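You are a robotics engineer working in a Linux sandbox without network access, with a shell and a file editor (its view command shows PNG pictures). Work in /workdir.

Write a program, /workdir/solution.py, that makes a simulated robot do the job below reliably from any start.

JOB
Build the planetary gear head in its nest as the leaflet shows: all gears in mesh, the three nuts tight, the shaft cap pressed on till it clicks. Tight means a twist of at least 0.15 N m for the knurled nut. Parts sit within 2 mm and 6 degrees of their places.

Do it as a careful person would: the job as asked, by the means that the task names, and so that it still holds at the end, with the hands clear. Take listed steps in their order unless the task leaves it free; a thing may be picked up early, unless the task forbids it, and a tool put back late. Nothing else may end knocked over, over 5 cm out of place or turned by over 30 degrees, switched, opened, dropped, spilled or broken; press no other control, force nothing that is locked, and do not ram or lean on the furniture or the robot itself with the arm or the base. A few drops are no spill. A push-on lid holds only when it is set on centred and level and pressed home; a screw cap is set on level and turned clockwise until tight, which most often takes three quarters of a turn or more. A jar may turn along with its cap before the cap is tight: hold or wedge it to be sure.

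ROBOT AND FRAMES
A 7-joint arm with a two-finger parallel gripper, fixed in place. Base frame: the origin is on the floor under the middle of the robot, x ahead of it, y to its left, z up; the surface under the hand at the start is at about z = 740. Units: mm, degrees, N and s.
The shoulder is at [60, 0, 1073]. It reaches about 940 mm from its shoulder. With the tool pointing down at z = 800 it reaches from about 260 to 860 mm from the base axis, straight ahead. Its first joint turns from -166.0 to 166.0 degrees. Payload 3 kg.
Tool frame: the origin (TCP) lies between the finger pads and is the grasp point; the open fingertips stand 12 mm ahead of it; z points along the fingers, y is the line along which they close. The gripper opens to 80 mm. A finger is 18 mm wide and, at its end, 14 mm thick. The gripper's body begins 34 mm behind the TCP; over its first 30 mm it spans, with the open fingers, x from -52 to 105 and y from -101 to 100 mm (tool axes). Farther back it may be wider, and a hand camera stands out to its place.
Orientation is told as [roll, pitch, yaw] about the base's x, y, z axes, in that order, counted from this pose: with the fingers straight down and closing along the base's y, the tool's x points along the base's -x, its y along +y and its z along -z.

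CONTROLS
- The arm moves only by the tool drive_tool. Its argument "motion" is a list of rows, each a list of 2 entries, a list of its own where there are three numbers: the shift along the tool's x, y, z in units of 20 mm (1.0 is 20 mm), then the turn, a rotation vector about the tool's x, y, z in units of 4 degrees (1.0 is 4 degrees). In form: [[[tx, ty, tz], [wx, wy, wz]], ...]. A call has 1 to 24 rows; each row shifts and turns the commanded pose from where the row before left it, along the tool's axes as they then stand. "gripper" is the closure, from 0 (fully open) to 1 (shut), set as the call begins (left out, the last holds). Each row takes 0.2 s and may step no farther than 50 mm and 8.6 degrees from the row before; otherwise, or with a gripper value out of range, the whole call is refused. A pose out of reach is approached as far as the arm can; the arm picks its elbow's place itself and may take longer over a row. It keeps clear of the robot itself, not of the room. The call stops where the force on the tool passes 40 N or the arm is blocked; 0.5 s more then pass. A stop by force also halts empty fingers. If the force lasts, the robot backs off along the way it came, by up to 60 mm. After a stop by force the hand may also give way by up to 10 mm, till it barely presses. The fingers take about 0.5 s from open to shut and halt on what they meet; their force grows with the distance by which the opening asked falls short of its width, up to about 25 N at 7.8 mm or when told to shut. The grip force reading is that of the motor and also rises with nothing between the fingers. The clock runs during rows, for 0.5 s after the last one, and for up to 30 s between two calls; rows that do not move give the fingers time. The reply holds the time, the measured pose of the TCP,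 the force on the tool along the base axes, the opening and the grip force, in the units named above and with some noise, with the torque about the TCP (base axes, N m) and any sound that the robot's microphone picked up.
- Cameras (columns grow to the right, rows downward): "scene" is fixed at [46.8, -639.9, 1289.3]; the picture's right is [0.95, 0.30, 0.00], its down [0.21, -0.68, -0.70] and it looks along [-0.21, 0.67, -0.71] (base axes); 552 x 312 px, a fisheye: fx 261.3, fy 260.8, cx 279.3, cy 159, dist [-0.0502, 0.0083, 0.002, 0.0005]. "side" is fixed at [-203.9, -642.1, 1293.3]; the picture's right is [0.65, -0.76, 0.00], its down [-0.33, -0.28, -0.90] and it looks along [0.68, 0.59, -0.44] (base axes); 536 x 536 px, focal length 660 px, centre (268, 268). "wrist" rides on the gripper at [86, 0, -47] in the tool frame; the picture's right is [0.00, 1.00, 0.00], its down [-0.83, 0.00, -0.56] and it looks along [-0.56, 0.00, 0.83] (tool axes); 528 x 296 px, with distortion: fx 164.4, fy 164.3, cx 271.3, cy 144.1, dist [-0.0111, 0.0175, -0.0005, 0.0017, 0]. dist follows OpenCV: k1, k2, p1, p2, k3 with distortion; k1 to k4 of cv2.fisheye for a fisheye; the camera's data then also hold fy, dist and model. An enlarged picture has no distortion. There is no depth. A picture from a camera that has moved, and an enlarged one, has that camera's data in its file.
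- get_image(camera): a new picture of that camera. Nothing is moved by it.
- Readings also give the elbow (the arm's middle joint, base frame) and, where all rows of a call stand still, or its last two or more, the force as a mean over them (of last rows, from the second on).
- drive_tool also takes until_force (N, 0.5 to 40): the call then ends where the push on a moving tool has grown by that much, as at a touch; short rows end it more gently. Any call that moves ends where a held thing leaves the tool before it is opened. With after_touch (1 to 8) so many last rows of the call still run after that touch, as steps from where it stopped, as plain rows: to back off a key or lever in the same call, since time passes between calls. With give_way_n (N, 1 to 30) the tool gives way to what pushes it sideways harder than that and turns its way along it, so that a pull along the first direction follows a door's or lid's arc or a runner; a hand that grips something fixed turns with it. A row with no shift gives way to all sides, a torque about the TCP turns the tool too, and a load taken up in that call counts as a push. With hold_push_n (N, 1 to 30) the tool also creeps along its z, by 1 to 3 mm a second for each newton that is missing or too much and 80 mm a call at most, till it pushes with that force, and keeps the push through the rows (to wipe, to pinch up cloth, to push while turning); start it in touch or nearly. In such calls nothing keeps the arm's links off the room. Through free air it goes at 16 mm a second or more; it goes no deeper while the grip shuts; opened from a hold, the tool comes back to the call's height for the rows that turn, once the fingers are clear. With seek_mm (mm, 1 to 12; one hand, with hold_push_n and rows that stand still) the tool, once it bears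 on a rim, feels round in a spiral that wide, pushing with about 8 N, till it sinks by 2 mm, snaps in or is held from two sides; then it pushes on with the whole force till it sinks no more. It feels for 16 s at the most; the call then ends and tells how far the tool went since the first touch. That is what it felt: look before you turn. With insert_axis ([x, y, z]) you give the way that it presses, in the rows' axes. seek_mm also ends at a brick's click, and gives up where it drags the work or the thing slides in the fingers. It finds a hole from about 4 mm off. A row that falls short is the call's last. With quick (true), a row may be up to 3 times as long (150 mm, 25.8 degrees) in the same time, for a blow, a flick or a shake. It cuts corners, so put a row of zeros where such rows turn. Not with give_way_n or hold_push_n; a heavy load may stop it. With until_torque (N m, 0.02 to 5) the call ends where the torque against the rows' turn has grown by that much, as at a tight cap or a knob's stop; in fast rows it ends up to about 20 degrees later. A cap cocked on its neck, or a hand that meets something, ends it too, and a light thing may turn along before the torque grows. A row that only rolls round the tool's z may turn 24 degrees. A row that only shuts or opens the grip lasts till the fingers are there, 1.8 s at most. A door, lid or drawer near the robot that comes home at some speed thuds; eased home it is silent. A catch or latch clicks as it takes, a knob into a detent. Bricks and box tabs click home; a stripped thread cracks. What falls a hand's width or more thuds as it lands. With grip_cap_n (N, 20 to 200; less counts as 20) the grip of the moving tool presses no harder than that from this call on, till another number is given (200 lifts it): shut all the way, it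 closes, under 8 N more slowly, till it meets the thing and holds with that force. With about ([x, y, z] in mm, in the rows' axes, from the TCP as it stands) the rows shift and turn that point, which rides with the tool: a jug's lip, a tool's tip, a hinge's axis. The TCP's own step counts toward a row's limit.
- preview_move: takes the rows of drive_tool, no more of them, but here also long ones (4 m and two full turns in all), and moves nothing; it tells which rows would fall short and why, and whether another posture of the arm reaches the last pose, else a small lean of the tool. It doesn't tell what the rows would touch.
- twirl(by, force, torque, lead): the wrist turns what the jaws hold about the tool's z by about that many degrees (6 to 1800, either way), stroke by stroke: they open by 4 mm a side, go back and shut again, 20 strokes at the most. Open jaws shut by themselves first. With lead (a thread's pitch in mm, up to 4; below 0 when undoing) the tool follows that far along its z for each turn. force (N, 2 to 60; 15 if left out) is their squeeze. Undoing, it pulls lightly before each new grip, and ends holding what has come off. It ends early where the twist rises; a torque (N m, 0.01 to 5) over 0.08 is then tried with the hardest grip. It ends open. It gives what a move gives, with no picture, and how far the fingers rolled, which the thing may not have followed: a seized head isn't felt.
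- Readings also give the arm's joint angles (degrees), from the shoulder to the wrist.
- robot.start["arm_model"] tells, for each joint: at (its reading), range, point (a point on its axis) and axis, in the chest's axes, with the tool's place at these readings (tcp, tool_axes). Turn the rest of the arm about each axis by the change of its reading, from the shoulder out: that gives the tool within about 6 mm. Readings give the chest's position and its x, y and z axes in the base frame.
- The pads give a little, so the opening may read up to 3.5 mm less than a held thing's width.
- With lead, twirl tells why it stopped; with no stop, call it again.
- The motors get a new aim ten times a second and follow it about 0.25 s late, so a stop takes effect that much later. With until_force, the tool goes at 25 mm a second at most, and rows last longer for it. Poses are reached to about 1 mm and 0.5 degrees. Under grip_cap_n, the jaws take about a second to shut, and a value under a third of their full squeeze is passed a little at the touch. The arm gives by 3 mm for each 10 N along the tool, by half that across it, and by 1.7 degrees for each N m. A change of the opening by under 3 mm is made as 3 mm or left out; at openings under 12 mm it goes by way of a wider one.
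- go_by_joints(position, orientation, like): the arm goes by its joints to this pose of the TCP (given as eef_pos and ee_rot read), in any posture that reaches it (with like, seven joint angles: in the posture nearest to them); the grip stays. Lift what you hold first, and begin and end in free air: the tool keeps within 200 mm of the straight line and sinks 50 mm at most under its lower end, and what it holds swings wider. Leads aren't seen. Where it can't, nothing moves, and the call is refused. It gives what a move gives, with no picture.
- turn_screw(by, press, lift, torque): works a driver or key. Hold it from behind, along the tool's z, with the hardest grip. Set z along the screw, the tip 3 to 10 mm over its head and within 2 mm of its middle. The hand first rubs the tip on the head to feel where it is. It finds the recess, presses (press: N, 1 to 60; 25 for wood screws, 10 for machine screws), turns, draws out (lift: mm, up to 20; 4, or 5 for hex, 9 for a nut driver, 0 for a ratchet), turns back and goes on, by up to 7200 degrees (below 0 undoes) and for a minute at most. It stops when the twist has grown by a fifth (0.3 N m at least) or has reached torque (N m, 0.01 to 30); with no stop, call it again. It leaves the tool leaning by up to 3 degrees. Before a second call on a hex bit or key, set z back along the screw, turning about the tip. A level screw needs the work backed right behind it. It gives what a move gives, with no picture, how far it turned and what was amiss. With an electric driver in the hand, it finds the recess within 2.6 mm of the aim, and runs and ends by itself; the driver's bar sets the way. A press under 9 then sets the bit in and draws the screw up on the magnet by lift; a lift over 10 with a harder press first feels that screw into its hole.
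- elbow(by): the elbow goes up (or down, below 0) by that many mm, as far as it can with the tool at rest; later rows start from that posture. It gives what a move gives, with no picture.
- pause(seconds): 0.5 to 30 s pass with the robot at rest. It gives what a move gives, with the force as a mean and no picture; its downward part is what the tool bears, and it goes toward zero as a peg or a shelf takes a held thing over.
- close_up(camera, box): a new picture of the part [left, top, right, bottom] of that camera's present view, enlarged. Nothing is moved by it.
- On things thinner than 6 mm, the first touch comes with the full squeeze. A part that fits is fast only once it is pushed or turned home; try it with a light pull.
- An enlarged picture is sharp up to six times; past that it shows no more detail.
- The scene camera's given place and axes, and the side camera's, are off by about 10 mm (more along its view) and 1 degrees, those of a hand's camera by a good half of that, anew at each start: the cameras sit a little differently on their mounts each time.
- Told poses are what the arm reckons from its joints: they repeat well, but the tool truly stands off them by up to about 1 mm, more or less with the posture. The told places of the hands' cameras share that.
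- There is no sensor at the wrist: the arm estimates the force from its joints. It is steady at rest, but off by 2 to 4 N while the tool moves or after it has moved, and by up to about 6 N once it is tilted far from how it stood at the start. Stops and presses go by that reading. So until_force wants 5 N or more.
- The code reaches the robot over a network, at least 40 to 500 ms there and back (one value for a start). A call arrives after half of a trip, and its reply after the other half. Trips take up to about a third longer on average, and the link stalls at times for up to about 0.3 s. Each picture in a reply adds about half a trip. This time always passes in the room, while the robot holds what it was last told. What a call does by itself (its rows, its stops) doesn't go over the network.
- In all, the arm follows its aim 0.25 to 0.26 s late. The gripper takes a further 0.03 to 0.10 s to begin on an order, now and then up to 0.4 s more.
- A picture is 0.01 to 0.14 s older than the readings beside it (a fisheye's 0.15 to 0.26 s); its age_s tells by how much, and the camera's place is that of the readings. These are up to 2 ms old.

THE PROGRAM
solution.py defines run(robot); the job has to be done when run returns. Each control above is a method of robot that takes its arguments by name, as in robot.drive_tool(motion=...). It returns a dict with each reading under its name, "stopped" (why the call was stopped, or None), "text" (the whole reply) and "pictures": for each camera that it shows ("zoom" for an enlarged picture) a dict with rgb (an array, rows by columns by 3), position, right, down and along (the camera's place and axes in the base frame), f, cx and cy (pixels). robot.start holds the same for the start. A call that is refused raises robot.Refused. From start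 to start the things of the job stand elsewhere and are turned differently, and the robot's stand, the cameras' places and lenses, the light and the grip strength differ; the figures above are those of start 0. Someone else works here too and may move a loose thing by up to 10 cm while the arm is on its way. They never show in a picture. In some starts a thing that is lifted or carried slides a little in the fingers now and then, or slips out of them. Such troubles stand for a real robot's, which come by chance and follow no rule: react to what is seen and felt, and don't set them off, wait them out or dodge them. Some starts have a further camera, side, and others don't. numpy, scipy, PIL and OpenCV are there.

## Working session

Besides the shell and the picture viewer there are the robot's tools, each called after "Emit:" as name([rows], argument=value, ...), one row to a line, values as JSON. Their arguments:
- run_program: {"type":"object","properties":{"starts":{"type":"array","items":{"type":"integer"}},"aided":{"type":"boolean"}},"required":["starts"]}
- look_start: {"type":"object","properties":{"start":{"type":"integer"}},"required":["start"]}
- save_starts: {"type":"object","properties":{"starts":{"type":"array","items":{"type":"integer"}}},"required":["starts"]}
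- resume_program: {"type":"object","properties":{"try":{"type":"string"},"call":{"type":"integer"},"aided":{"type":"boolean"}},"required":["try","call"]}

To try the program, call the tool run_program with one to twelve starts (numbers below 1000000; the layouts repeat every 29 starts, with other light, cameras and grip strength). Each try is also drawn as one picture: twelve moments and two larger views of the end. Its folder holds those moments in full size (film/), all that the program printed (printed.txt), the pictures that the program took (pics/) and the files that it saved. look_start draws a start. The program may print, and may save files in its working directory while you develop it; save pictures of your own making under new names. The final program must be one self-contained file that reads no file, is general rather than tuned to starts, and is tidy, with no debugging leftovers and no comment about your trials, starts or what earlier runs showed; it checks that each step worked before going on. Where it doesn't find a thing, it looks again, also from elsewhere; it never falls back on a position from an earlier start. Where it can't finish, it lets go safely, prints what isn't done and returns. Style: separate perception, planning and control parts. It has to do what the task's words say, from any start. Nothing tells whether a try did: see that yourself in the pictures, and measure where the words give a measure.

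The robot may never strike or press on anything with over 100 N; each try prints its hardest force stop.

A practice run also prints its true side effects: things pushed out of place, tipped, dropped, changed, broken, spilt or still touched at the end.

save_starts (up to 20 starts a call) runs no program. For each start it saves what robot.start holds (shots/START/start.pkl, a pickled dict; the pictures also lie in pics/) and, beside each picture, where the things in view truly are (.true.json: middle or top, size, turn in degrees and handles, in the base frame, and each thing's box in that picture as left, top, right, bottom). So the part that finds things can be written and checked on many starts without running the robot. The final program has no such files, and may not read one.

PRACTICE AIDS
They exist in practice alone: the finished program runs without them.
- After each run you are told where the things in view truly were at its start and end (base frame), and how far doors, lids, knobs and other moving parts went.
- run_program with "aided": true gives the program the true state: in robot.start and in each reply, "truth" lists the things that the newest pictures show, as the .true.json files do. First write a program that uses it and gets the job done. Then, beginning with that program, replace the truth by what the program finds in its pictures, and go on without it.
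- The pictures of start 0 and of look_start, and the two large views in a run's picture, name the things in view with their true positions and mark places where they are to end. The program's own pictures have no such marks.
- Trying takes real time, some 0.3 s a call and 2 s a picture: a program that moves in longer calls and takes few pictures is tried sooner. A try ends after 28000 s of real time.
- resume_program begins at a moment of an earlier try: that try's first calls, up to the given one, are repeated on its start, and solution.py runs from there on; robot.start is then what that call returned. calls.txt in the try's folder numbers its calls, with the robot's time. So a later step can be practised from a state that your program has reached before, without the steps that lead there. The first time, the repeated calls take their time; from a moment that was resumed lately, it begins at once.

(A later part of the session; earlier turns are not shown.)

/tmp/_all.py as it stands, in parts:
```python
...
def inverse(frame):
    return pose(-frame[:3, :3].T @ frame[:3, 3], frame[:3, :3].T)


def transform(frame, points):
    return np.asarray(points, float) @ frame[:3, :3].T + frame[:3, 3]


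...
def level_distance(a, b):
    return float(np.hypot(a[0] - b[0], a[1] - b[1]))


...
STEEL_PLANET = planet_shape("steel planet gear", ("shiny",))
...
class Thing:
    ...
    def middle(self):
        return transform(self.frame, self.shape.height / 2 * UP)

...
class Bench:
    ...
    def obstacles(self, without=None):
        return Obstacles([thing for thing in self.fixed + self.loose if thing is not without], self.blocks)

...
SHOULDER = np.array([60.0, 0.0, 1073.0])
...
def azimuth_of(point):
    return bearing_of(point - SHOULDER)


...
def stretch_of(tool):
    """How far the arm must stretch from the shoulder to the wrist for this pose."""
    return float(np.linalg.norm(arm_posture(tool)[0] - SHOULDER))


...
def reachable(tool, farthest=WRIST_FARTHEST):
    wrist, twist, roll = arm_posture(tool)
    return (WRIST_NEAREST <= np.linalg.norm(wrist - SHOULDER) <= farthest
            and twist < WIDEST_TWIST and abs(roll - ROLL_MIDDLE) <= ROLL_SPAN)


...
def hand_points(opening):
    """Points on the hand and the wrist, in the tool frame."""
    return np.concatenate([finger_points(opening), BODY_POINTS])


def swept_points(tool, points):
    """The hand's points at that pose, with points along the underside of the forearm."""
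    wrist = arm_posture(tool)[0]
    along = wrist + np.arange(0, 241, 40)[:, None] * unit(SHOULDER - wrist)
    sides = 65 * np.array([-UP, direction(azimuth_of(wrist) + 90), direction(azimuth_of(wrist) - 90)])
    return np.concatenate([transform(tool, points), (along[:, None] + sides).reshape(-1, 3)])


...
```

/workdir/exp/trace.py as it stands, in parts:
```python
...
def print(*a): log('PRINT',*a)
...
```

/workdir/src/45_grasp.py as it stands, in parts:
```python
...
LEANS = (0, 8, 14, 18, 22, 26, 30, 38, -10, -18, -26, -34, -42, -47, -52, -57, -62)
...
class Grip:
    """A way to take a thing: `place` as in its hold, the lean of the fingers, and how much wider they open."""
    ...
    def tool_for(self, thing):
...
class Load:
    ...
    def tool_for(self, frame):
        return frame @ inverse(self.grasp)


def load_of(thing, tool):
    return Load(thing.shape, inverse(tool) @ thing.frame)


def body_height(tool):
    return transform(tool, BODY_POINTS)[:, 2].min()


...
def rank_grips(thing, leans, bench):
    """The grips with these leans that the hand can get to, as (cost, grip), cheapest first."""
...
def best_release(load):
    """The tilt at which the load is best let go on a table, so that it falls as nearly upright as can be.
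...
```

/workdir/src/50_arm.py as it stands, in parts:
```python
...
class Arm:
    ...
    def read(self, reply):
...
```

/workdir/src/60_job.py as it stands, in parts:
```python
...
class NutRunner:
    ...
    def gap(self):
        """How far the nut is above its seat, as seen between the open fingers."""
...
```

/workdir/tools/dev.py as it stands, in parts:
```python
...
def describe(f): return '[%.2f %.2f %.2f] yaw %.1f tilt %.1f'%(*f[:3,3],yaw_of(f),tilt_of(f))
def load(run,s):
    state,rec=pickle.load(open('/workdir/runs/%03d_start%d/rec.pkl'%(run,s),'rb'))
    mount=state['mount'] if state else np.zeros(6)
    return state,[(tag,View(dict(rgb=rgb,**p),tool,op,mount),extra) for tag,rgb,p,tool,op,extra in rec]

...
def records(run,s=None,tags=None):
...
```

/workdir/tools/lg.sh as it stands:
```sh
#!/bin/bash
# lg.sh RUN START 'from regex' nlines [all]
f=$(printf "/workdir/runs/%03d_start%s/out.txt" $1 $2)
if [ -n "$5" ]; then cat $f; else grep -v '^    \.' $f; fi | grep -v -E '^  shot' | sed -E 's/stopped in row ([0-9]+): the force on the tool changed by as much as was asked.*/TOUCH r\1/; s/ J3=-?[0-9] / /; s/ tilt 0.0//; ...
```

```bash
cd /workdir; cat exp/harness.py; grep -n "joint 6" runs/037_start62/out.txt | cut -c1-330 | head -5; grep -n "joint 6" runs/037_start60/out.txt | cut -c1-330 | head -5
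```

```text
import pickle, base64, zlib, time, traceback, json
np.set_printoptions(precision=2,suppress=True,linewidth=200)
STATE=None; CALL0=0; TORQUE=False
_out=None
def log(*a):
    global _out
    if _out is None: _out=open('out.txt','w')
    _out.write(' '.join(str(x) for x in a)+'\n'); _out.flush()
def describe(f): return '[%.2f %.2f %.2f] yaw %.1f tilt %.1f'%(*f[:3,3],yaw_of(f),tilt_of(f))
class Spy:
    def __init__(s,robot): s._r=robot; s.n=CALL0; s.start=robot.start; s.Refused=robot.Refused
    def __getattr__(s,name):
        fn=getattr(s._r,name)
        def call(**kw):
            r=fn(**kw); s.n+=1; s.last=r
            if 'eef_pos' in r:
                k={a:b for a,b in kw.items() if a!='motion'}
                extra=[l for l in r['text'].split('\n') if l.split(':')[0] not in ('t','eef_pos','ee_rot','force','mean force','wrist_torque','grip_width','grip_force','joint angles','elbow','chest position','chest axes','stops so far') and not l.startswith('joints allow')]
                extra=[l.replace('the force on the tool changed by as much as was asked; the call ended there','TOUCH')[:230] for l in extra]
                log(('   #' if k or extra else '    .')+('%d %s n%d %s t%.0f %s %s F%s w%.1f g%.0f J3=%.0f J7=%.0f '%(s.n,name[:5],len(kw.get('motion',[])),' '.join('%s=%.3g'%(a[:5],b) if np.isscalar(b) else a for a,b in k.items()),r['t'],r['eef_pos'],r['ee_rot'],[round(x) for x in r.get('mean force',r['force'])],r['grip_width'],r['grip_force'],r['joint angles'][2],r['joint angles'][6])).replace(',','')+('Tz=%.2f '%r['wrist_torque'][2] if TORQUE else '')+' | '.join(extra))
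            return r
        return call
def overlay(view,items,sc=1.0,blockers=()):
    im=cv2.resize(view.rgb,None,fx=sc,fy=sc,interpolation=cv2.INTER_CUBIC)
    for shape,frame in items:
        p,t=outline(shape,frame,view,blockers)
        for q in (view.project(transform(frame,p)) if len(p) else []):
            q=((q+0.5)*sc-0.5).round().astype(int)
            if 0<=q[0]<im.shape[1]-1 and 0<=q[1]<im.shape[0]-1: im[q[1]:q[1]+1,q[0]:q[0]+2]=(255,0,0)
    return im
_shots=[0]
def shot(name,view,items=(),blockers=()):
    im=overlay(view,items,1.0,blockers); _shots[0]+=1; text='%d %s'%(_shots[0],name)
    cv2.putText(im,text,(3,13),0,0.45,(0,0,0),3); cv2.putText(im,text,(3,13),0,0.45,(255,255,0),1)
    cv2.imwrite('s%03d.jpg'%_shots[0],im[...,::-1],[1,93]); log('  shot',text)
303:   #220 drive n8  t443 [541.9 147.9 853.3] [-1.0 -37.8 17.7] F[2 0 1] w54.8 g24 J3=-4 J7=1 out of reach, approached as far as the arm can: row 3 (row 3: joint 6 at its end (1 is at the shoulder); short by 6.0 mm and 0.0 degrees)
305:   #222 drive n8  t446 [541.6 147.6 854.9] [-0.7 -38.2 17.0] F[2 -1 0] w54.8 g24 J3=-4 J7=2 out of reach, approached as far as the arm can: row 3 (row 3: joint 6 at its end (1 is at the shoulder); short by 7.0 mm and 0.0 degrees)
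311:   #224 drive n8  t449 [541.3 148.0 851.9] [-0.9 -37.7 17.7] F[3 0 -1] w54.8 g24 J3=-4 J7=1 out of reach, approached as far as the arm can: row 3 (row 3: joint 6 at its end (1 is at the shoulder); short by 4.0 mm and 0.0 degrees)
313:   #226 drive n8  t451 [541.4 147.9 852.9] [-0.6 -38.1 17.5] F[2 1 0] w54.8 g24 J3=-4 J7=2 out of reach, approached as far as the arm can: row 3 (row 3: joint 6 at its end (1 is at the shoulder); short by 6.0 mm and 0.0 degrees)
320:   #228 drive n8  t454 [541.3 148.0 851.7] [-0.9 -37.6 17.2] F[2 1 -2] w54.8 g24 J3=-4 J7=1 out of reach, approached as far as the arm can: row 3 (row 3: joint 6 at its end (1 is at the shoulder); short by 3.0 mm and 0.0 degrees)
245:   #187 drive n2  t365 [516.0 179.1 816.4] [-0.8 41.6 -132.5] F[1 -2 -1] w65.1 g0 J3=-146 J7=-209 out of reach, approached as far as the arm can: row 1 (row 1: joint 6, 7 at its end (1 is at the shoulder); short by 4.0 mm and 1.0 degrees)
249:   #190 drive n2  t368 [516.9 179.7 815.4] [-0.8 41.6 -132.5] F[1 -2 0] w65.1 g0 J3=-146 J7=-209 out of reach, approached as far as the arm can: row 1 (row 1: joint 6, 7 at its end (1 is at the shoulder); short by 5.0 mm and 2.0 degrees)
251:   #192 drive n6  t372 [516.3 180.4 814.9] [-0.1 41.5 -132.0] F[1 -2 -2] w65.1 g0 J3=-146 J7=-210 out of reach, approached as far as the arm can: row 5 (row 5: joint 6, 7 at its end (1 is at the shoulder); short by 4.0 mm and 1.0 degrees)
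255:   #196 drive n11 until=8 t379 [517.0 179.8 802.8] [-1.1 40.5 -132.0] F[1 -2 -1] w65.1 g0 J3=-147 J7=-210 out of reach, approached as far as the arm can: row 4 (row 4: joint 6, 7 at its end (1 is at the shoulder); short by 6.0 mm and 1.0 degrees)
262:   #199 drive n4  t383 [516.1 179.7 821.6] [0.0 41.8 -132.2] F[0 -1 1] w65.1 g0 J3=-145 J7=-209 out of reach, approached as far as the arm can: row 3 (row 3: joint 6, 7 at its end (1 is at the shoulder); short by 10.0 mm and 0.0 degrees)
```

```bash
cd /workdir; python3 -c "
import pickle
s=pickle.load(open('shots/0/start.pkl','rb'))
import pprint; pprint.pprint(s['arm_model'],width=200,compact=True)
"; head -c 1500 runs/037_start62/calls.txt; ls runs/037_start62 | head
```

```text
{'at': [-0.7, -9.62, 0.0, 137.87, 0.02, 51.66, -0.64],
 'axis': [[0.0, 0.0, 1.0], [0.0121, 0.9999, 0.0], [-0.1671, 0.002, 0.9859], [0.0122, 0.9999, 0.0], [0.7852, -0.0095, -0.6191], [0.0123, 0.9999, 0.0002], [0.0016, 0.0002, -1.0]],
 'point': [[60.0, 0.0, 0.0], [60.0, 0.0, 0.0], [7.2, 0.6, 311.6], [88.5, -0.3, 325.3], [441.1, -4.6, 152.4], [441.1, -4.6, 152.4], [529.3, -5.7, 45.5]],
 'range': [[-164.0, 164.0], [-99.0, 99.0], [-164.0, 164.0], [6.0, 174.0], [-164.0, 164.0], [-33.0, 179.0], [-209.0, 119.0]],
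 'slides': [False, False, False, False, False, False, False],
 'tcp': [529.4, -5.7, -54.5],
 'tool_axes': [[-1.0, 0.0011, -0.0016], [0.0011, 1.0, 0.0002], [0.0016, 0.0002, -1.0]]}
1 0.1 s get_image
2 1.1 s go_by_joints
3 2.4 s drive_tool
4 3.3 s drive_tool
5 3.4 s get_image
6 3.8 s close_up
7 10.7 s drive_tool
8 11.7 s drive_tool
9 11.8 s get_image
10 12.0 s close_up
11 15.5 s drive_tool
12 20.9 s drive_tool
13 21.0 s close_up
14 25.0 s drive_tool
15 26.2 s elbow
16 27.2 s drive_tool
17 27.3 s close_up
18 29.7 s drive_tool
19 30.9 s drive_tool
20 31.0 s close_up
21 32.7 s drive_tool
22 34.0 s drive_tool
23 34.1 s close_up
24 37.7 s drive_tool
25 38.6 s elbow
26 39.6 s drive_tool
27 39.6 s close_up
28 42.9 s drive_tool
29 43.8 s elbow
30 44.8 s drive_tool
31 44.9 s close_up
32 49.2 s drive_tool
33 50.6 s elbow
34 51.5 s drive_tool
35 51.6 s get_image
36 52.1 s close_up
37 59.1 s close_up
38 60.5 s close_up
39 67.4 s close_up
40 78.0 s close_up
41 82.0 s close_up
42 83.8 s close_up
43 84.7 s close_up
44 85.9 s close_up
45 89.4 s close_up
46 90.2 s close_up
47 91.1 s close_up
48 92.1 s close_up
49 96.8 s drive_tool
50 97.8 s drive_tool
51 97.9 s get_image
52 98.4 s close_up
53 99.4 s close_up
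54 100.4 s close_up
55 101.3 s close_up
56 107.9 s drive_tool
57 109.1 s drive_tool
58 110.0 s elbow
59 111.1 s drive_tool
60 111.2 s get_image
61 111.7 s close_up
62 118.3 s close_up
63 119.1 s close_up
64 122.7 s close_up
65 129.5 s drive_tool
66 131.3 s drive_tool
67 132.3 s drive_tool
68 132.4 s get_image
69 138.7 s drive_tool
70 141.3 s drive_tool
71 142.3 s drive_tool
72 142.4 s get_image
73 142.9 s close_up
74 145.1 s drive_tool
75 149.5 s drive_tool
76 154.1 calls.txt
film
film.png
out.txt
pics
printed.txt
rec.pkl
s001.jpg
s002.jpg
s003.jpg
```

```bash
cd /workdir; bash tools/lg.sh 37 60 '==== STEP output carrier' 60 all | cut -c1-200
```

```text
==== STEP output carrier/0 call 167 real 406
  plan (grip(0.0, 0.0) lean -34 gap 4, False) heading -216
   #168 drive n1 gripp=0.262 t326 [472.5 22.5 880.9] [-0.4 0.1 60.1] F[0 0 -1] w59.1 g0 J3=39 J7=-58 
> look_closely output carrier [514.05 76.84 744.97] yaw 48.9 tilt 63.9 -215.66
    .169 drive n14  t330 [461.0 114.4 881.2] [0.3 0.1 144.4] F[0 0 -1] w59.1 g0 J3=41 J7=-129 
   #170 elbow n0 by=200 t331 [461.1 114.0 881.2] [0.3 0.1 144.2] F[0 0 -1] w59.1 g0 J3=41 J7=-129 out of reach, approached as far as the arm can: row 1
    .171 drive n3  t332 [461.2 115.2 865.3] [-0.2 0.3 144.7] F[0 0 0] w59.1 g0 J3=40 J7=-126 
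  identify look_closely [483.47  98.  ] -> None
> survey fn [490.74  93.56 759.04] (320.00)
   #173 drive n1 gripp=0 t334 [461.2 115.3 865.4] [-0.2 0.3 144.7] F[0 0 0] w80.1 g0 J3=40 J7=-126 
    .174 drive n12  t338 [447.1 117.2 986.2] [-0.3 20.2 145.6] F[0 0 0] w80.1 g0 J3=49 J7=-132 
   #175 elbow n0 by=200 t339 [446.6 117.9 986.3] [-0.2 20.1 145.6] F[-1 0 -1] w80.1 g0 J3=12 J7=-108 out of reach, approached as far as the arm can: row 1
    .176 drive n2  t340 [446.8 117.3 987.0] [-0.3 20.1 145.1] F[-2 1 -1] w80.1 g0 J3=12 J7=-108 
  patches 1
  identify scan [521.2  193.35] -> output carrier [546.40 215.01 745.42] yaw 140.6 tilt 64.0
  plan (grip(0.0, 0.0) lean -42 gap 10, False) heading -132
   #179 drive n1 gripp=0.188 t347 [446.9 117.4 987.0] [0.2 19.9 145.3] F[-1 1 -1] w65.1 g0 J3=13 J7=-108 
> look_closely output carrier [546.40 215.01 745.42] yaw 140.6 tilt 64.0 -132.02
    .180 drive n14  t351 [486.4 149.4 986.5] [0.2 19.9 -131.6] F[-1 -1 -2] w65.1 g0 J3=-42 J7=-209 
   #181 elbow n0 by=200 t352 [486.6 148.9 986.6] [0.1 20.0 -131.9] F[0 -1 -2] w65.1 g0 J3=-42 J7=-208 out of reach, approached as far as the arm can: row 1
    .182 drive n16  t356 [486.9 148.9 840.0] [0.1 20.0 -131.9] F[0 -2 -2] w65.1 g0 J3=-136 J7=-204 
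  identify look_closely [526.29 191.72] -> output carrier [546.36 214.65 745.33] yaw 140.6 tilt 64.1
  plan (grip(0.0, 0.0) lean -42 gap 10, False) heading -132
> pick output carrier [546.36 214.65 745.33] yaw 140.6 tilt 64.1 view grip(0.0, 0.0) lean -42 gap 10
    .184 drive n5  t362 [515.3 180.0 840.4] [0.0 41.9 -132.1] F[1 -3 0] w65.1 g0 J3=-144 J7=-204 
   #185 elbow n0 by=200 t363 [515.0 179.8 840.1] [-0.1 41.9 -132.2] F[0 -3 0] w65.1 g0 J3=-144 J7=-204 out of reach, approached as far as the arm can: row 1
    .186 drive n4  t364 [516.0 179.2 816.4] [-0.8 41.6 -132.5] F[1 -2 -1] w65.1 g0 J3=-146 J7=-209 
   #187 drive n2  t365 [516.0 179.1 816.4] [-0.8 41.6 -132.5] F[1 -2 -1] w65.1 g0 J3=-146 J7=-209 out of reach, approached as far as the arm can: row 1 (row 1: joint 6, 7 at its end (1 is at
  measure [546.41 214.56 745.64] yaw 140.4 tilt 64.1 moved [ 0.06 -0.09  0.31] score 0.64
    .189 drive n2  t367 [516.9 179.7 815.4] [-0.8 41.6 -132.5] F[1 -2 0] w65.1 g0 J3=-146 J7=-209 
   #190 drive n2  t368 [516.9 179.7 815.4] [-0.8 41.6 -132.5] F[1 -2 0] w65.1 g0 J3=-146 J7=-209 out of reach, approached as far as the arm can: row 1 (row 1: joint 6, 7 at its end (1 is at 
    .191 drive n6  t370 [516.6 179.7 815.3] [-0.1 41.5 -132.0] F[1 -2 -1] w65.1 g0 J3=-146 J7=-210 
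   #192 drive n6  t372 [516.3 180.4 814.9] [-0.1 41.5 -132.0] F[1 -2 -2] w65.1 g0 J3=-146 J7=-210 out of reach, approached as far as the arm can: row 5 (row 5: joint 6, 7 at its end (1 is at
    .193 drive n6  t374 [516.3 180.2 814.9] [-0.1 41.5 -132.0] F[0 -2 0] w65.1 g0 J3=-146 J7=-210 
    .194 drive n6  t376 [516.0 179.9 814.3] [-0.2 41.0 -132.1] F[2 -2 -1] w65.1 g0 J3=-146 J7=-210 
    .195 drive n6  t378 [515.0 180.3 813.9] [-0.3 41.0 -132.1] F[1 -2 -1] w65.1 g0 J3=-146 J7=-210 
   #196 drive n11 until=8 t379 [517.0 179.8 802.8] [-1.1 40.5 -132.0] F[1 -2 -1] w65.1 g0 J3=-147 J7=-210 out of reach, approached as far as the arm can: row 4 (row 4: joint 6, 7 at its end 
     tips 16.3 
! pick the fingers met something on their way to the output carrier
PRINT Trying again, as the fingers met something on their way to the output carrier.
> recover output carrier/0 the fingers met something on their way to the output carrier
    .197 drive n5  t381 [517.3 179.4 838.6] [-1.0 40.5 -132.0] F[1 -1 -1] w65.1 g0 J3=-142 J7=-205 
   #198 elbow n0 by=200 t382 [517.2 179.8 838.6] [-1.0 40.6 -132.0] F[1 -1 0] w65.1 g0 J3=-153 J7=-193 out of reach, approached as far as the arm can: row 1
   #199 drive n4  t383 [516.1 179.7 821.6] [0.0 41.8 -132.2] F[0 -1 1] w65.1 g0 J3=-145 J7=-209 out of reach, approached as far as the arm can: row 3 (row 3: joint 6, 7 at its end (1 is at t
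    .200 drive n3  t385 [516.3 179.2 815.2] [-0.8 41.4 -132.2] F[2 -2 1] w65.1 g0 J3=-146 J7=-209 
> survey fn [517.  179.8 802.8] (320.00)
   #201 drive n1 gripp=0 t386 [516.3 179.2 815.2] [-0.8 41.4 -132.2] F[2 -1 1] w80.1 g0 J3=-146 J7=-209 
  plan (grip(0.0, 0.0) lean -42 gap 10, False) heading -132
   #202 drive n1 gripp=0.188 t387 [516.3 179.1 814.7] [-0.8 41.4 -132.2] F[2 -1 1] w65.1 g0 J3=-146 J7=-210 
> look_closely output carrier [546.41 214.56 745.64] yaw 140.4 tilt 64.1 -132.19
    .203 drive n6  t389 [484.8 149.2 837.1] [0.5 20.6 -132.4] F[0 0 -1] w65.1 g0 J3=-140 J7=-201 
   #204 elbow n0 by=200 t390 [485.2 149.7 837.3] [0.6 20.6 -132.3] F[0 0 -1] w65.1 g0 J3=-140 J7=-201 out of reach, approached as far as the arm can: row 1
    .205 drive n2  t392 [487.0 149.0 840.1] [-0.1 20.2 -132.6] F[1 -1 -2] w65.1 g0 J3=-138 J7=-194 
  identify look_closely [526.1  191.37] -> output carrier [546.46 214.45 745.32] yaw 140.5 tilt 64.1
  plan (grip(0.0, 0.0) lean -42 gap 10, False) heading -132
> pick output carrier [546.46 214.45 745.32] yaw 140.5 tilt 64.1 view grip(0.0, 0.0) lean -42 gap 10
    .207 drive n5  t398 [514.6 179.3 840.1] [-0.3 41.8 -132.1] F[1 -1 -1] w65.1 g0 J3=-147 J7=-201 
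   #208 elbow n0 by=200 t399 [514.6 179.2 839.9] [-0.4 41.9 -132.2] F[1 -1 -2] w65.1 g0 J3=-147 J7=-201 out of reach, approached as far as the arm can: row 1
    .209 drive n4  t400 [516.7 179.3 817.3] [-0.6 41.5 -132.2] F[0 -1 -1] w65.1 g0 J3=-146 J7=-208 
   #210 drive n2  t401 [516.6 179.2 817.3] [-0.6 41.5 -132.2] F[0 -1 -1] w65.1 g0 J3=-146 J7=-208 out of reach, approached as far as the arm can: row 1 (row 1: joint 6, 7 at its end (1 is at
```

View /workdir/start0/pics/000_side.png

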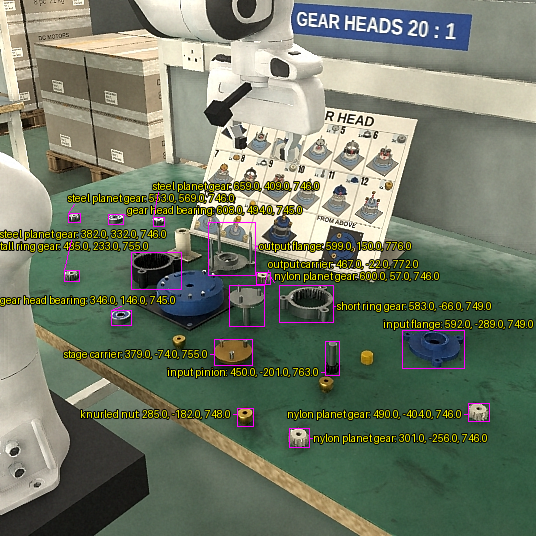

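```bash
cd /workdir; bash tools/lg.sh 37 62 '==== STEP output flange' 190 | grep -v -E 'elbow n0' | cut -c1-150 | head -130
```

```text
==== STEP output flange/0 call 78 real 267
  plan (grip(12.0, -2.0) lean 0 gap 10, False) heading -266
   #79 drive n1 gripp=0.188 t165 [396.2 395.4 806.4] [-0.1 0.0 45.1] F[4 0 -1] w64.8 g0 J7=3 
> look_closely output carrier [383.45 334.30 746.30] yaw 81.9 -266.13
  identify look_closely [382.18 340.98] -> output carrier [383.58 334.16 746.30] yaw -158.1
  plan (grip(252.0, -2.0) lean 0 gap 10, False) heading -266
> pick output carrier [383.58 334.16 746.30] yaw -158.1 view grip(252.0, -2.0) lean 0 gap 10
  measure [383.55 334.19 746.33] yaw -158.2 moved [-0.03  0.03  0.03] score 0.73
   #88 drive n7 until=8 t192 [384.1 332.2 799.0] [-0.2 0.0 94.0] F[3 -2 3] w64.8 g0 J7=-48 
     tips 12.7 
   #89 drive n1 gripp=1 t193 [384.2 332.1 798.9] [-0.2 0.0 94.0] F[3 -2 3] w55.4 g24 J7=-48 
  shut [-2.26  0.3  52.56] change [-0.12  0.13 -0.  ] [-0.    0.    0.05] score 0.81 
> set_down
  held output carrier [-1.87 -0.05 53.18] change [ 0.38 -0.35  0.62] [-0.01  0.01 -0.13] score 0.81 
   #96 drive n10 until=6 t204 [543.9 146.1 793.2] [-0.2 -0.1 62.2] F[3 1 2] w55.4 g24 J7=-52 TOUCH r8
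     tips 6.9 load [-68.86 -280.86 -34.28] yaw 125.2 tilt 0.1
   #97 drive n1 gripp=0.188 t206 [544.0 146.1 793.2] [-0.2 -0.1 62.2] F[3 1 2] w65.3 g0 J7=-52 
  plan (grip(120.0, 44.5) lean 0 gap 18, True) heading -234
   #99 drive n1 gripp=0.7 t208 [543.8 145.9 812.9] [-0.2 -0.1 62.2] F[5 -1 0] w24.3 g0 J3=-10 J7=-52 
> look_closely output flange [291.29 468.41 740.30] yaw 6.0 -234.04
  identify look_closely [282.11 479.88] -> output flange [291.08 467.98 740.30] yaw 2.4
  plan (grip(120.0, 44.5) lean 0 gap 18, True) heading -238
> pick output flange [291.08 467.98 740.30] yaw 2.4 view grip(120.0, 44.5) lean 0 gap 18
  measure [291.04 467.97 740.28] yaw 2.4 moved [-0.04 -0.01 -0.02] score 0.73
   #109 drive n7 until=8 t231 [267.2 504.8 802.6] [0.0 0.2 122.5] F[4 0 2] w24.3 g0 J3=10 J7=-48 
     tips 16.3 
   #110 drive n1 gripp=1 t232 [267.1 504.8 802.3] [0.0 0.2 122.5] F[3 1 2] w5.9 g24 J3=10 J7=-48 
  shut [43.12  0.27 62.17] change [-0.58  0.27 -0.  ] [ 0.   -0.   -0.46] score 0.76 
> insert output flange/0
  held output flange [43.41 -0.99 61.94] change [ 0.29 -1.26 -0.23] [0.26 0.11 0.12] score 0.74 
   #120 drive n8 until=7 t248 [426.4 426.9 836.2] [0.0 0.2 44.5] F[4 2 4] w5.9 g25 J7=3 
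     tips 49.9 load [0.43 -0.03 0.11] yaw -120.1 tilt 0.3
> finish output flange/0
   #121 drive n1 gripp=0.75 t250 [426.4 427.0 836.2] [0.0 0.2 44.5] F[4 2 1] w20.0 g0 J7=3 
   #125 drive n1 gripp=0 t258 [413.5 412.4 881.0] [0.0 0.1 44.5] F[2 1 1] w79.9 g0 J7=4 
  seated output flange [-0.26 -0.07 0.27] yaw 0.2 tilt 0.2 score 0.76
==== STEP bearing/0 call 126 real 357
  plan (grip(120.0, -2.0) lean 0 gap 10, True) heading -240
   #127 drive n1 gripp=0.475 t260 [413.5 412.4 881.0] [0.0 0.1 44.5] F[2 1 0] w42.1 g0 J7=4 
> look_closely bearing [260.88 581.25 740.30] yaw 0.0 -240.00
  identify look_closely [260.84 581.28] -> bearing [260.65 580.87 740.30] yaw -0.0
  plan (grip(120.0, -2.0) lean 0 gap 10, True) heading -240
> pick bearing [260.65 580.87 740.30] yaw -0.0 view grip(120.0, -2.0) lean 0 gap 10
  measure [260.70 580.90 740.52] yaw 0.0 moved [0.04 0.03 0.22] score 0.54
   #135 drive n3 until=8 t272 [261.5 579.2 755.5] [-0.2 0.0 120.0] F[3 0 2] w42.1 g0 J3=10 J7=-40 
     tips -30.8 
   #136 drive n1 gripp=1 t273 [261.4 579.0 755.5] [-0.2 0.0 120.0] F[3 0 2] w31.1 g24 J3=10 J7=-40 
  shut [-1.89  0.11 14.98] change [ 0.1   0.08 -0.  ] [-0.  0. -0.] score 0.82 
> insert bearing/0
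  held bearing [-1.99  0.3  14.84] change [-0.1   0.2  -0.14] [-0.01  0.01 -0.  ] score 0.59 
   #147 drive n4 until=7 t291 [396.2 393.5 805.5] [-0.4 0.2 105.0] F[2 -2 3] w31.1 g24 J7=-50 TOUCH r4
     tips 19.2 load [-0.11 0.09 16.35] yaw -59.9 tilt 0.3
> finish bearing/0
   #148 drive n8 hold_=13 t293 [396.6 393.8 804.2] [-0.5 0.0 105.0] F[1 -3 13] w31.1 g24 J7=-50 
     tips 17.9 load [0.43 0.06 15.06] yaw -59.9 tilt 0.3
   #149 drive n1 gripp=0.5 t296 [396.4 393.7 804.3] [-0.4 0.2 105.0] F[2 -1 2] w40.0 g0 J7=-50 
> press_home bearing/0 28
   #153 drive n1 gripp=0.812 t301 [396.1 392.7 863.4] [-0.1 -0.3 105.0] F[2 0 4] w15.1 g0 J7=-52 
   #155 drive n10 until=6 t307 [396.4 393.1 810.9] [-0.1 -0.3 105.0] F[3 0 4] w15.1 g0 J7=-51 TOUCH r8
     tips 24.6 
   #156 drive n22 hold_=28 t312 [396.6 393.5 807.0] [-0.3 -0.4 105.0] F[0 -2 28] w15.1 g0 J7=-50 
     tips 20.7 
   #157 drive n5 hold_=3 t313 [396.2 393.4 807.2] [-0.1 -0.3 105.0] F[2 0 1] w15.1 g0 J7=-50 
     tips 20.9 
  pressed True
   #161 drive n1 gripp=0 t319 [388.7 419.0 881.2] [0.0 -0.1 105.0] F[3 1 3] w79.4 g0 J3=12 J7=-50 
  seated bearing [0.03 0.29 0.67] yaw 0.0 tilt 0.1 score 0.84
==== STEP output carrier/0 call 162 real 428
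  plan (grip(240.0, 2.0) lean 0 gap 10, True) heading 50
   #163 drive n1 gripp=0.188 t321 [388.6 419.0 881.2] [0.0 -0.1 105.0] F[3 1 3] w64.5 g0 J3=12 J7=-50 
> look_closely output carrier [545.01 147.68 740.30] yaw 170.1 50.11
  identify look_closely [548.19 152.51] -> output carrier [543.85 164.00 744.77] yaw -136.7 tilt 63.8
  plan (grip(180.0, 0.0) lean 0 gap 10, False) heading -213
> pick output carrier [543.85 164.00 744.77] yaw -136.7 tilt 63.8 view grip(180.0, 0.0) lean 0 gap 10
  measure [544.00 164.46 744.97] yaw -137.4 tilt 64.0 moved [0.15 0.46 0.2 ] score 0.40
   #171 drive n10 until=8 t340 [581.3 140.4 770.0] [0.0 0.1 147.3] F[3 2 3] w64.5 g0 J7=-128 
     tips -16.3 
   #172 drive n1 gripp=1 t341 [581.7 140.8 770.0] [0.0 0.1 147.3] F[3 2 3] w55.1 g24 J7=-127 
  shut [-44.98   0.11  24.95] change [-0.43  0.19 -0.  ] [-0.   0.   0.4] score 0.34 
> set_down
   #175 drive n17  t344 [581.7 140.8 846.3] [-0.1 0.3 147.4] F[4 -1 0] w0.0 g19 J7=-129 stopped in row 5: the held thing left the tool; the commanded 
! set_down the output carrier slipped out of the fingers
PRINT Trying again, as the output carrier slipped out of the fingers.
> recover output carrier/0 the output carrier slipped out of the fingers
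> survey fn [581.7 140.8 846.3] (320.00)
   #178 drive n1 gripp=0 t348 [581.7 141.1 856.4] [0.0 0.2 147.4] F[4 0 0] w79.7 g0 J7=-129 
  patches 1
  identify scan [639.29 127.5 ] -> output carrier [638.18 126.06 804.20] yaw -124.0 tilt 180.0
  plan (grip(24.0, 2.0) lean -52 gap 10, False) heading -100
   #183 drive n1 gripp=0.188 t359 [567.6 147.9 986.4] [0.3 20.0 146.3] F[1 -2 -1] w64.5 g0 J3=10 J7=-106 
> look_closely output carrier [638.18 126.06 804.20] yaw -124.0 tilt 180.0 -100.00
  identify look_closely [640.76 121.11] -> output carrier [638.38 126.06 804.20] yaw -130.0 tilt 180.0
  plan (grip(264.0, 2.0) lean -52 gap 10, False) heading -226
> pick output carrier [638.38 126.06 804.20] yaw -130.0 tilt 180.0 view grip(264.0, 2.0) lean -52 gap 10
  measure [638.32 126.13 803.91] yaw -130.0 tilt 180.0 moved [-0.06  0.07 -0.29] score 0.46
   #193 drive n17 until=8 t388 [634.9 129.3 757.2] [-0.3 51.7 133.6] F[3 0 0] w64.5 g0 J7=-31 
     tips -29.1 
   #194 drive n1 gripp=1 t390 [634.7 129.5 757.2] [-0.4 52.2 133.5] F[2 1 0] w54.8 g24 J7=-30 
  shut [ 39.6    0.5  -25.17] change [-0.34  0.71 -0.45] [ 0. -0. -0.] score 0.67 
> set_down
  held output carrier [ 38.99  -0.64 -25.54] change [-0.61 -1.14 -0.37] [-0.02  0.44 -0.31] score 0.91 
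   #201 drive n10 until=6 t404 [558.3 152.3 772.8] [0.3 -28.4 16.1] F[1 0 0] w54.8 g25 J3=38 J7=101 TOUCH r10
     tips -13.5 load [-97.30 -265.31 2.42] yaw 63.0 tilt 99.8
   #202 drive n1 gripp=0.188 t404 [558.3 152.4 772.8] [0.2 -28.4 16.2] F[1 1 0] w64.8 g0 J3=38 J7=101 
  plan (grip(180.0, 0.0) lean 0 gap 10, False) heading -163
> look_closely output carrier [516.31 139.40 745.90] yaw -163.2 tilt 65.0 -163.20
  identify look_closely [539.19 146.18] -> output carrier [491.50 137.03 744.60] yaw -87.0 tilt 63.9
  plan (grip(0.0, 0.0) lean -26 gap 10, False) heading 24
> pick output carrier [491.50 137.03 744.60] yaw -87.0 tilt 63.9 view grip(0.0, 0.0) lean -26 gap 10
  measure [491.58 137.13 745.19] yaw -86.9 tilt 64.1 moved [0.08 0.1  0.59] score 0.60
   #214 drive n11 until=8 t434 [533.9 155.7 770.5] [0.0 25.8 23.7] F[2 2 5] w64.8 g0 J3=11 J7=2 
     tips -15.8 
   #215 drive n1 gripp=1 t435 [533.9 155.6 770.5] [0.0 25.8 23.7] F[2 1 5] w54.8 g24 J3=11 J7=2 
  shut [30.61 -0.42 42.91] change [ 0.06 -0.45  0.03] [-0.27  0.    0.55] score 0.59 
> set_down
   #220 drive n8  t443 [541.9 147.9 853.3] [-1.0 -37.8 17.7] F[2 0 1] w54.8 g24 J7=1 out of reach, approached as far as the arm can: row 3 (row 3: joi
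   #222 drive n8  t446 [541.6 147.6 854.9] [-0.7 -38.2 17.0] F[2 -1 0] w54.8 g24 J7=2 out of reach, approached as far as the arm can: row 3 (row 3: jo
! set_down the arm did not get where it should (None)
PRINT Trying again, as the arm did not get where it should (None).
> recover output carrier/0 the arm did not get where it should (None)
> set_down
   #224 drive n8  t449 [541.3 148.0 851.9] [-0.9 -37.7 17.7] F[3 0 -1] w54.8 g24 J7=1 out of reach, approached as far as the arm can: row 3 (row 3: jo
   #226 drive n8  t451 [541.4 147.9 852.9] [-0.6 -38.1 17.5] F[2 1 0] w54.8 g24 J7=2 out of reach, approached as far as the arm can: row 3 (row 3: joi
! set_down the arm did not get where it should (None)
! recover the arm did not get where it should (None)
PRINT Trying again, as the arm did not get where it should (None).
> recover output carrier/0 the arm did not get where it should (None)
> set_down
   #228 drive n8  t454 [541.3 148.0 851.7] [-0.9 -37.6 17.2] F[2 1 -2] w54.8 g24 J7=1 out of reach, approached as far as the arm can: row 3 (row 3: jo
   #230 drive n8  t456 [541.3 147.9 854.7] [-0.8 -37.9 17.5] F[2 0 -1] w54.8 g24 J7=1 out of reach, approached as far as the arm can: row 3 (row 3: jo
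```

```bash
cd /workdir; grep -n -E "steel planet|STEP" runs/037_start63/out.txt | cut -c1-170 | tail -32; cat > /tmp/a.py <<'E'
exec(open('/workdir/tools/dev.py').read())
rs=list(records(37,63))
r=rs[-1]; b=r.bench
for t in b.loose: print(t.shape.name, describe(t.frame), level_distance(t.middle,SHOULDER))
print(describe(b.nest))
E
python3 /tmp/a.py
```

```text
161:==== STEP bearing/0 call 134 real 327
218:==== STEP output carrier/0 call 171 real 401
259:==== STEP tall ring gear/0 call 197 real 445
302:==== STEP steel planet gear/0 call 225 real 505
305:> look_closely steel planet gear [450.98 -163.49 740.80] yaw -0.0 tilt 0.0 30.00
308:  identify look_closely [ 451.35 -163.27] -> steel planet gear [451.20 -164.67 740.80] yaw -0.0 tilt 0.0
311:> pick steel planet gear [451.20 -164.67 740.80] yaw 6.5 tilt 0.0 view grip(30.0, 0.0) lean 0 gap 10
323:> insert steel planet gear/0
326:  held steel planet gear [-0.89  0.3  17.49] change [ 0.11 -0.06  0.18] [-0.   -0.09  0.  ] score 0.69 phase -1.7
335:> finish steel planet gear/0
342:  seated steel planet gear [-0.01 0.03 -0.30] yaw -0.0 tilt 0.3 score 0.45
347:  seated steel planet gear [0.20 -0.14 1.25] yaw 0.0 tilt 0.1 score 0.82
349:==== STEP steel planet gear/1 call 255 real 556
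352:> look_closely steel planet gear [827.24 -111.75 740.80] yaw -0.0 tilt 0.0 30.00
355:  identify look_closely [ 827.25 -111.37] -> steel planet gear [827.94 -112.53 740.80] yaw -0.0 tilt 0.0
358:> pick steel planet gear [827.94 -112.53 740.80] yaw -8.2 tilt 0.0 view grip(54.0, 0.0) lean 0 gap 10
371:> insert steel planet gear/1
375:  held steel planet gear [-0.18 -0.09 17.12] change [-0.02  0.08 -0.07] [ 0.01 -0.08 -0.  ] score 0.73 phase 0.6
383:> finish steel planet gear/1
390:  seated steel planet gear [0.18 -0.15 -0.58] yaw -0.0 tilt 0.2 score 0.50
395:  seated steel planet gear [-0.06 -0.03 1.16] yaw 0.0 tilt 0.1 score 0.79
397:==== STEP steel planet gear/2 call 286 real 612
398:PRINT Trying again, as the hand cannot get at the steel planet gear.
399:> recover steel planet gear/2 the hand cannot get at the steel planet gear
403:PRINT Trying again, as the hand cannot get at the steel planet gear.
404:> recover steel planet gear/2 the hand cannot get at the steel planet gear
408:PRINT Trying again, as the hand cannot get at the steel planet gear.
409:> recover steel planet gear/2 the hand cannot get at the steel planet gear
413:PRINT Trying again, as the hand cannot get at the steel planet gear.
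414:> recover steel planet gear/2 the hand cannot get at the steel planet gear
418:PRINT Trying again, as the hand cannot get at the steel planet gear.
419:PRINT Stopped: the steel planet gear did not go in. Not built in: steel planet gear, stage carrier, short ring gear, nylon planet gear, nylon planet gear, nylon plane
short ring gear [542.65 -238.70 740.80] yaw 47.8 tilt 0.0 538.4507763416246
nylon planet gear [231.87 -307.61 740.80] yaw -0.0 tilt 0.0 352.37139184185185
nylon planet gear [412.47 -452.77 740.80] yaw -0.0 tilt 0.0 573.7914884018683
nylon planet gear [309.13 -328.25 740.80] yaw -0.0 tilt 0.0 412.08031340240296
shaft cap [290.47 -489.32 740.80] yaw -0.0 tilt 0.0 540.8771317576749
knurled nut [369.91 -345.78 740.80] yaw -0.0 tilt 0.0 464.3400665003786
knurled nut [315.49 -396.84 740.80] yaw 0.0 tilt 0.0 471.9704763869189
input flange [312.82 -721.82 740.80] yaw 72.4 tilt 0.0 764.8133571857544
stage carrier [416.11 -640.62 740.80] yaw 173.8 tilt 0.0 732.9419890389488
knurled nut [190.73 -520.39 740.80] yaw -0.0 tilt 0.0 536.5649603081201
bearing [636.58 -14.96 740.80] yaw 0.0 tilt 0.0 576.7755693079524
steel planet gear [883.52 -282.12 740.80] yaw -0.0 tilt 0.0 870.5068831827717
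input pinion [90.81 -473.66 740.80] yaw -0.0 tilt 0.0 474.66067048104946
[431.03 -289.57 740.80] yaw -45.1 tilt 0.0
```

```bash
cd /workdir; cat > /tmp/a.py <<'E'
exec(open('/workdir/tools/dev.py').read())
rs=list(records(37,63))
r=rs[-1]; b=r.bench
t=[t for t in b.loose if t.shape is STEEL_PLANET][0]
print(transform(inverse(b.nest),t.middle))
for k in b.blocks: print('block gap',k.gap(t.middle[None]))
ob=b.obstacles(without=t)
az=azimuth_of(t.middle)
for lean in (0,8,14,18,22,26,30,38):
  out=[]
  for h in range(-90,91,30):
    g=Grip((az+h,0),lean,10); tool=g.tool_for(t)
    out.append('%4.0f/%d/%4.1f'%(stretch_of(tool),reachable(tool),ob.gap(swept_points(tool,hand_points(34)))))
  print(lean,' '.join(out), 'body %.0f'%(body_height(tool)-b.table))
print(rank_grips(t,LEANS,b)[:5])
for c,g in rank_grips(t,LEANS,b)[:5]: print(best_release(load_of(t,g.tool_for(t))))
E
python3 /tmp/a.py; python3 - <<'E'
import json,glob
for f in sorted(glob.glob('/workdir/shots/5/pics/*.true.json'))[:1]:
    d=json.load(open(f))
    print(str(d)[:1500])
E
```

```text
[314.32 325.6    6.  ]
block gap 205.64788583801487
block gap 72.13196554015349
0  790/0/-2.7  790/0/-24.3  790/0/-44.6  790/0/-44.5  790/0/-32.7  790/0/-44.4  790/0/-44.7 body 51
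8  791/0/16.5  777/0/-17.9  767/0/-41.4  763/0/-47.3  767/0/-45.9  777/0/-55.3  791/0/-55.6 body 36
14  792/0/24.0  768/0/-13.2  751/0/-38.9  745/0/-48.6  751/0/-55.4  768/0/-60.6  792/0/-62.4 body 24
18  794/0/29.2  763/0/-10.6  742/0/-37.3  735/0/-48.7  742/0/-61.4  763/0/-64.0  794/0/-66.1 body 16
22  796/0/30.0  759/0/-8.3  734/0/-36.1  725/0/-48.8  734/0/-65.1  759/0/-66.7  796/0/-69.2 body 7
26  798/0/30.0  755/0/-6.1  726/0/-34.9  717/0/-49.6  726/0/-68.5  755/0/-69.1  798/0/-71.6 body -0
30  800/0/30.0  752/0/-3.9  720/0/-33.8  710/1/-50.4  720/0/-69.8  752/0/-72.6  800/0/-73.2 body -8
38  806/0/30.0  747/0/ 0.2  712/1/-31.6  701/1/-51.9  712/1/-74.9  747/0/-79.1  806/0/-79.3 body -23
[]
{'time_s': 0.0, 'things': [{'name': 'output flange', 'centre': [509.0, -58.0, 776.0], 'size': [90.0, 92.0, 72.0], 'yaw': -4.0, 'tilt': 0, 'foot_top_z': [740.0, 813.0], 'box': [111, 176, 140, 208]}, {'name': 'gear head bearing', 'centre': [637.0, -15.0, 745.0], 'size': [32.0, 32.0, 10.0], 'yaw': -9.0, 'tilt': 0, 'foot_top_z': [740.0, 750.0], 'box': [131, 166, 139, 175]}, {'name': 'gear head bearing', 'centre': [635.0, -312.0, 745.0], 'size': [32.0, 32.0, 10.0], 'yaw': 127.0, 'tilt': 0, 'foot_top_z': [740.0, 750.0], 'box': [195, 171, 203, 179]}, {'name': 'output carrier', 'centre': [403.0, -115.0, 772.0], 'size': [56.0, 56.0, 64.0], 'yaw': 59.0, 'tilt': 0, 'foot_top_z': [740.0, 804.0], 'box': [120, 207, 136, 224]}, {'name': 'stage carrier', 'centre': [416.0, -641.0, 755.0], 'size': [56.0, 56.0, 29.0], 'yaw': 114.0, 'tilt': 0, 'foot_top_z': [740.0, 769.0], 'box': [277, 225, 295, 242]}, {'name': 'tall ring gear', 'centre': [781.0, -18.0, 755.0], 'size': [90.0, 92.0, 31.0], 'yaw': 42.0, 'tilt': 0, 'foot_top_z': [740.0, 771.0], 'box': [138, 135, 160, 155]}, {'name': 'short ring gear',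 'centre': [536.0, -238.0, 749.0], 'size': [90.0, 92.0, 19.0], 'yaw': 168.0, 'tilt': 0, 'foot_top_z': [740.0, 759.0], 'box': [163, 181, 188, 206]}, {'name': 'steel planet gear', 'centre': [451.0, -164.0, 746.0], 'size': [25.0, 25.0, 12.0], 'yaw': 55.0, 'tilt': 0, 'foot_top_z': [740.0, 752.0], 'box': [145, 208, 152, 216]}, {'name': 'steel planet gear', 'centre': [885.0, -283.0, 746.0], 'size': [25.0, 25
```

```bash
cd /workdir; ls shots/5/pics; grep leaflet runs/037_start63/out.txt; python3 - <<'E'
import cv2,glob,numpy as np
ims=[cv2.imread(f) for f in sorted(glob.glob('/workdir/shots/5/pics/*.png'))]
ims=[cv2.resize(i,None,fx=2,fy=2,interpolation=cv2.INTER_CUBIC) for i in ims]
print([i.shape for i in ims])
W=max(i.shape[1] for i in ims)
cv2.imwrite('/workdir/view/a.png',np.vstack([cv2.copyMakeBorder(i,0,0,0,W-i.shape[1],0) for i in ims[:2]]))
E
```

```text
000_scene.json
000_scene.png
000_scene.true.json
000_side.json
000_side.png
000_side.true.json
000_wrist.json
000_wrist.png
000_wrist.true.json
  leaflet ('[272.66 11.75 0.00] yaw 11.8 tilt 0.0', np.float64(220.0))
  leaflet ('[269.54 16.64 0.00] yaw 11.9 tilt 0.0', np.float64(221.0))
[(624, 1104, 3), (1072, 1072, 3), (592, 1056, 3)]
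```

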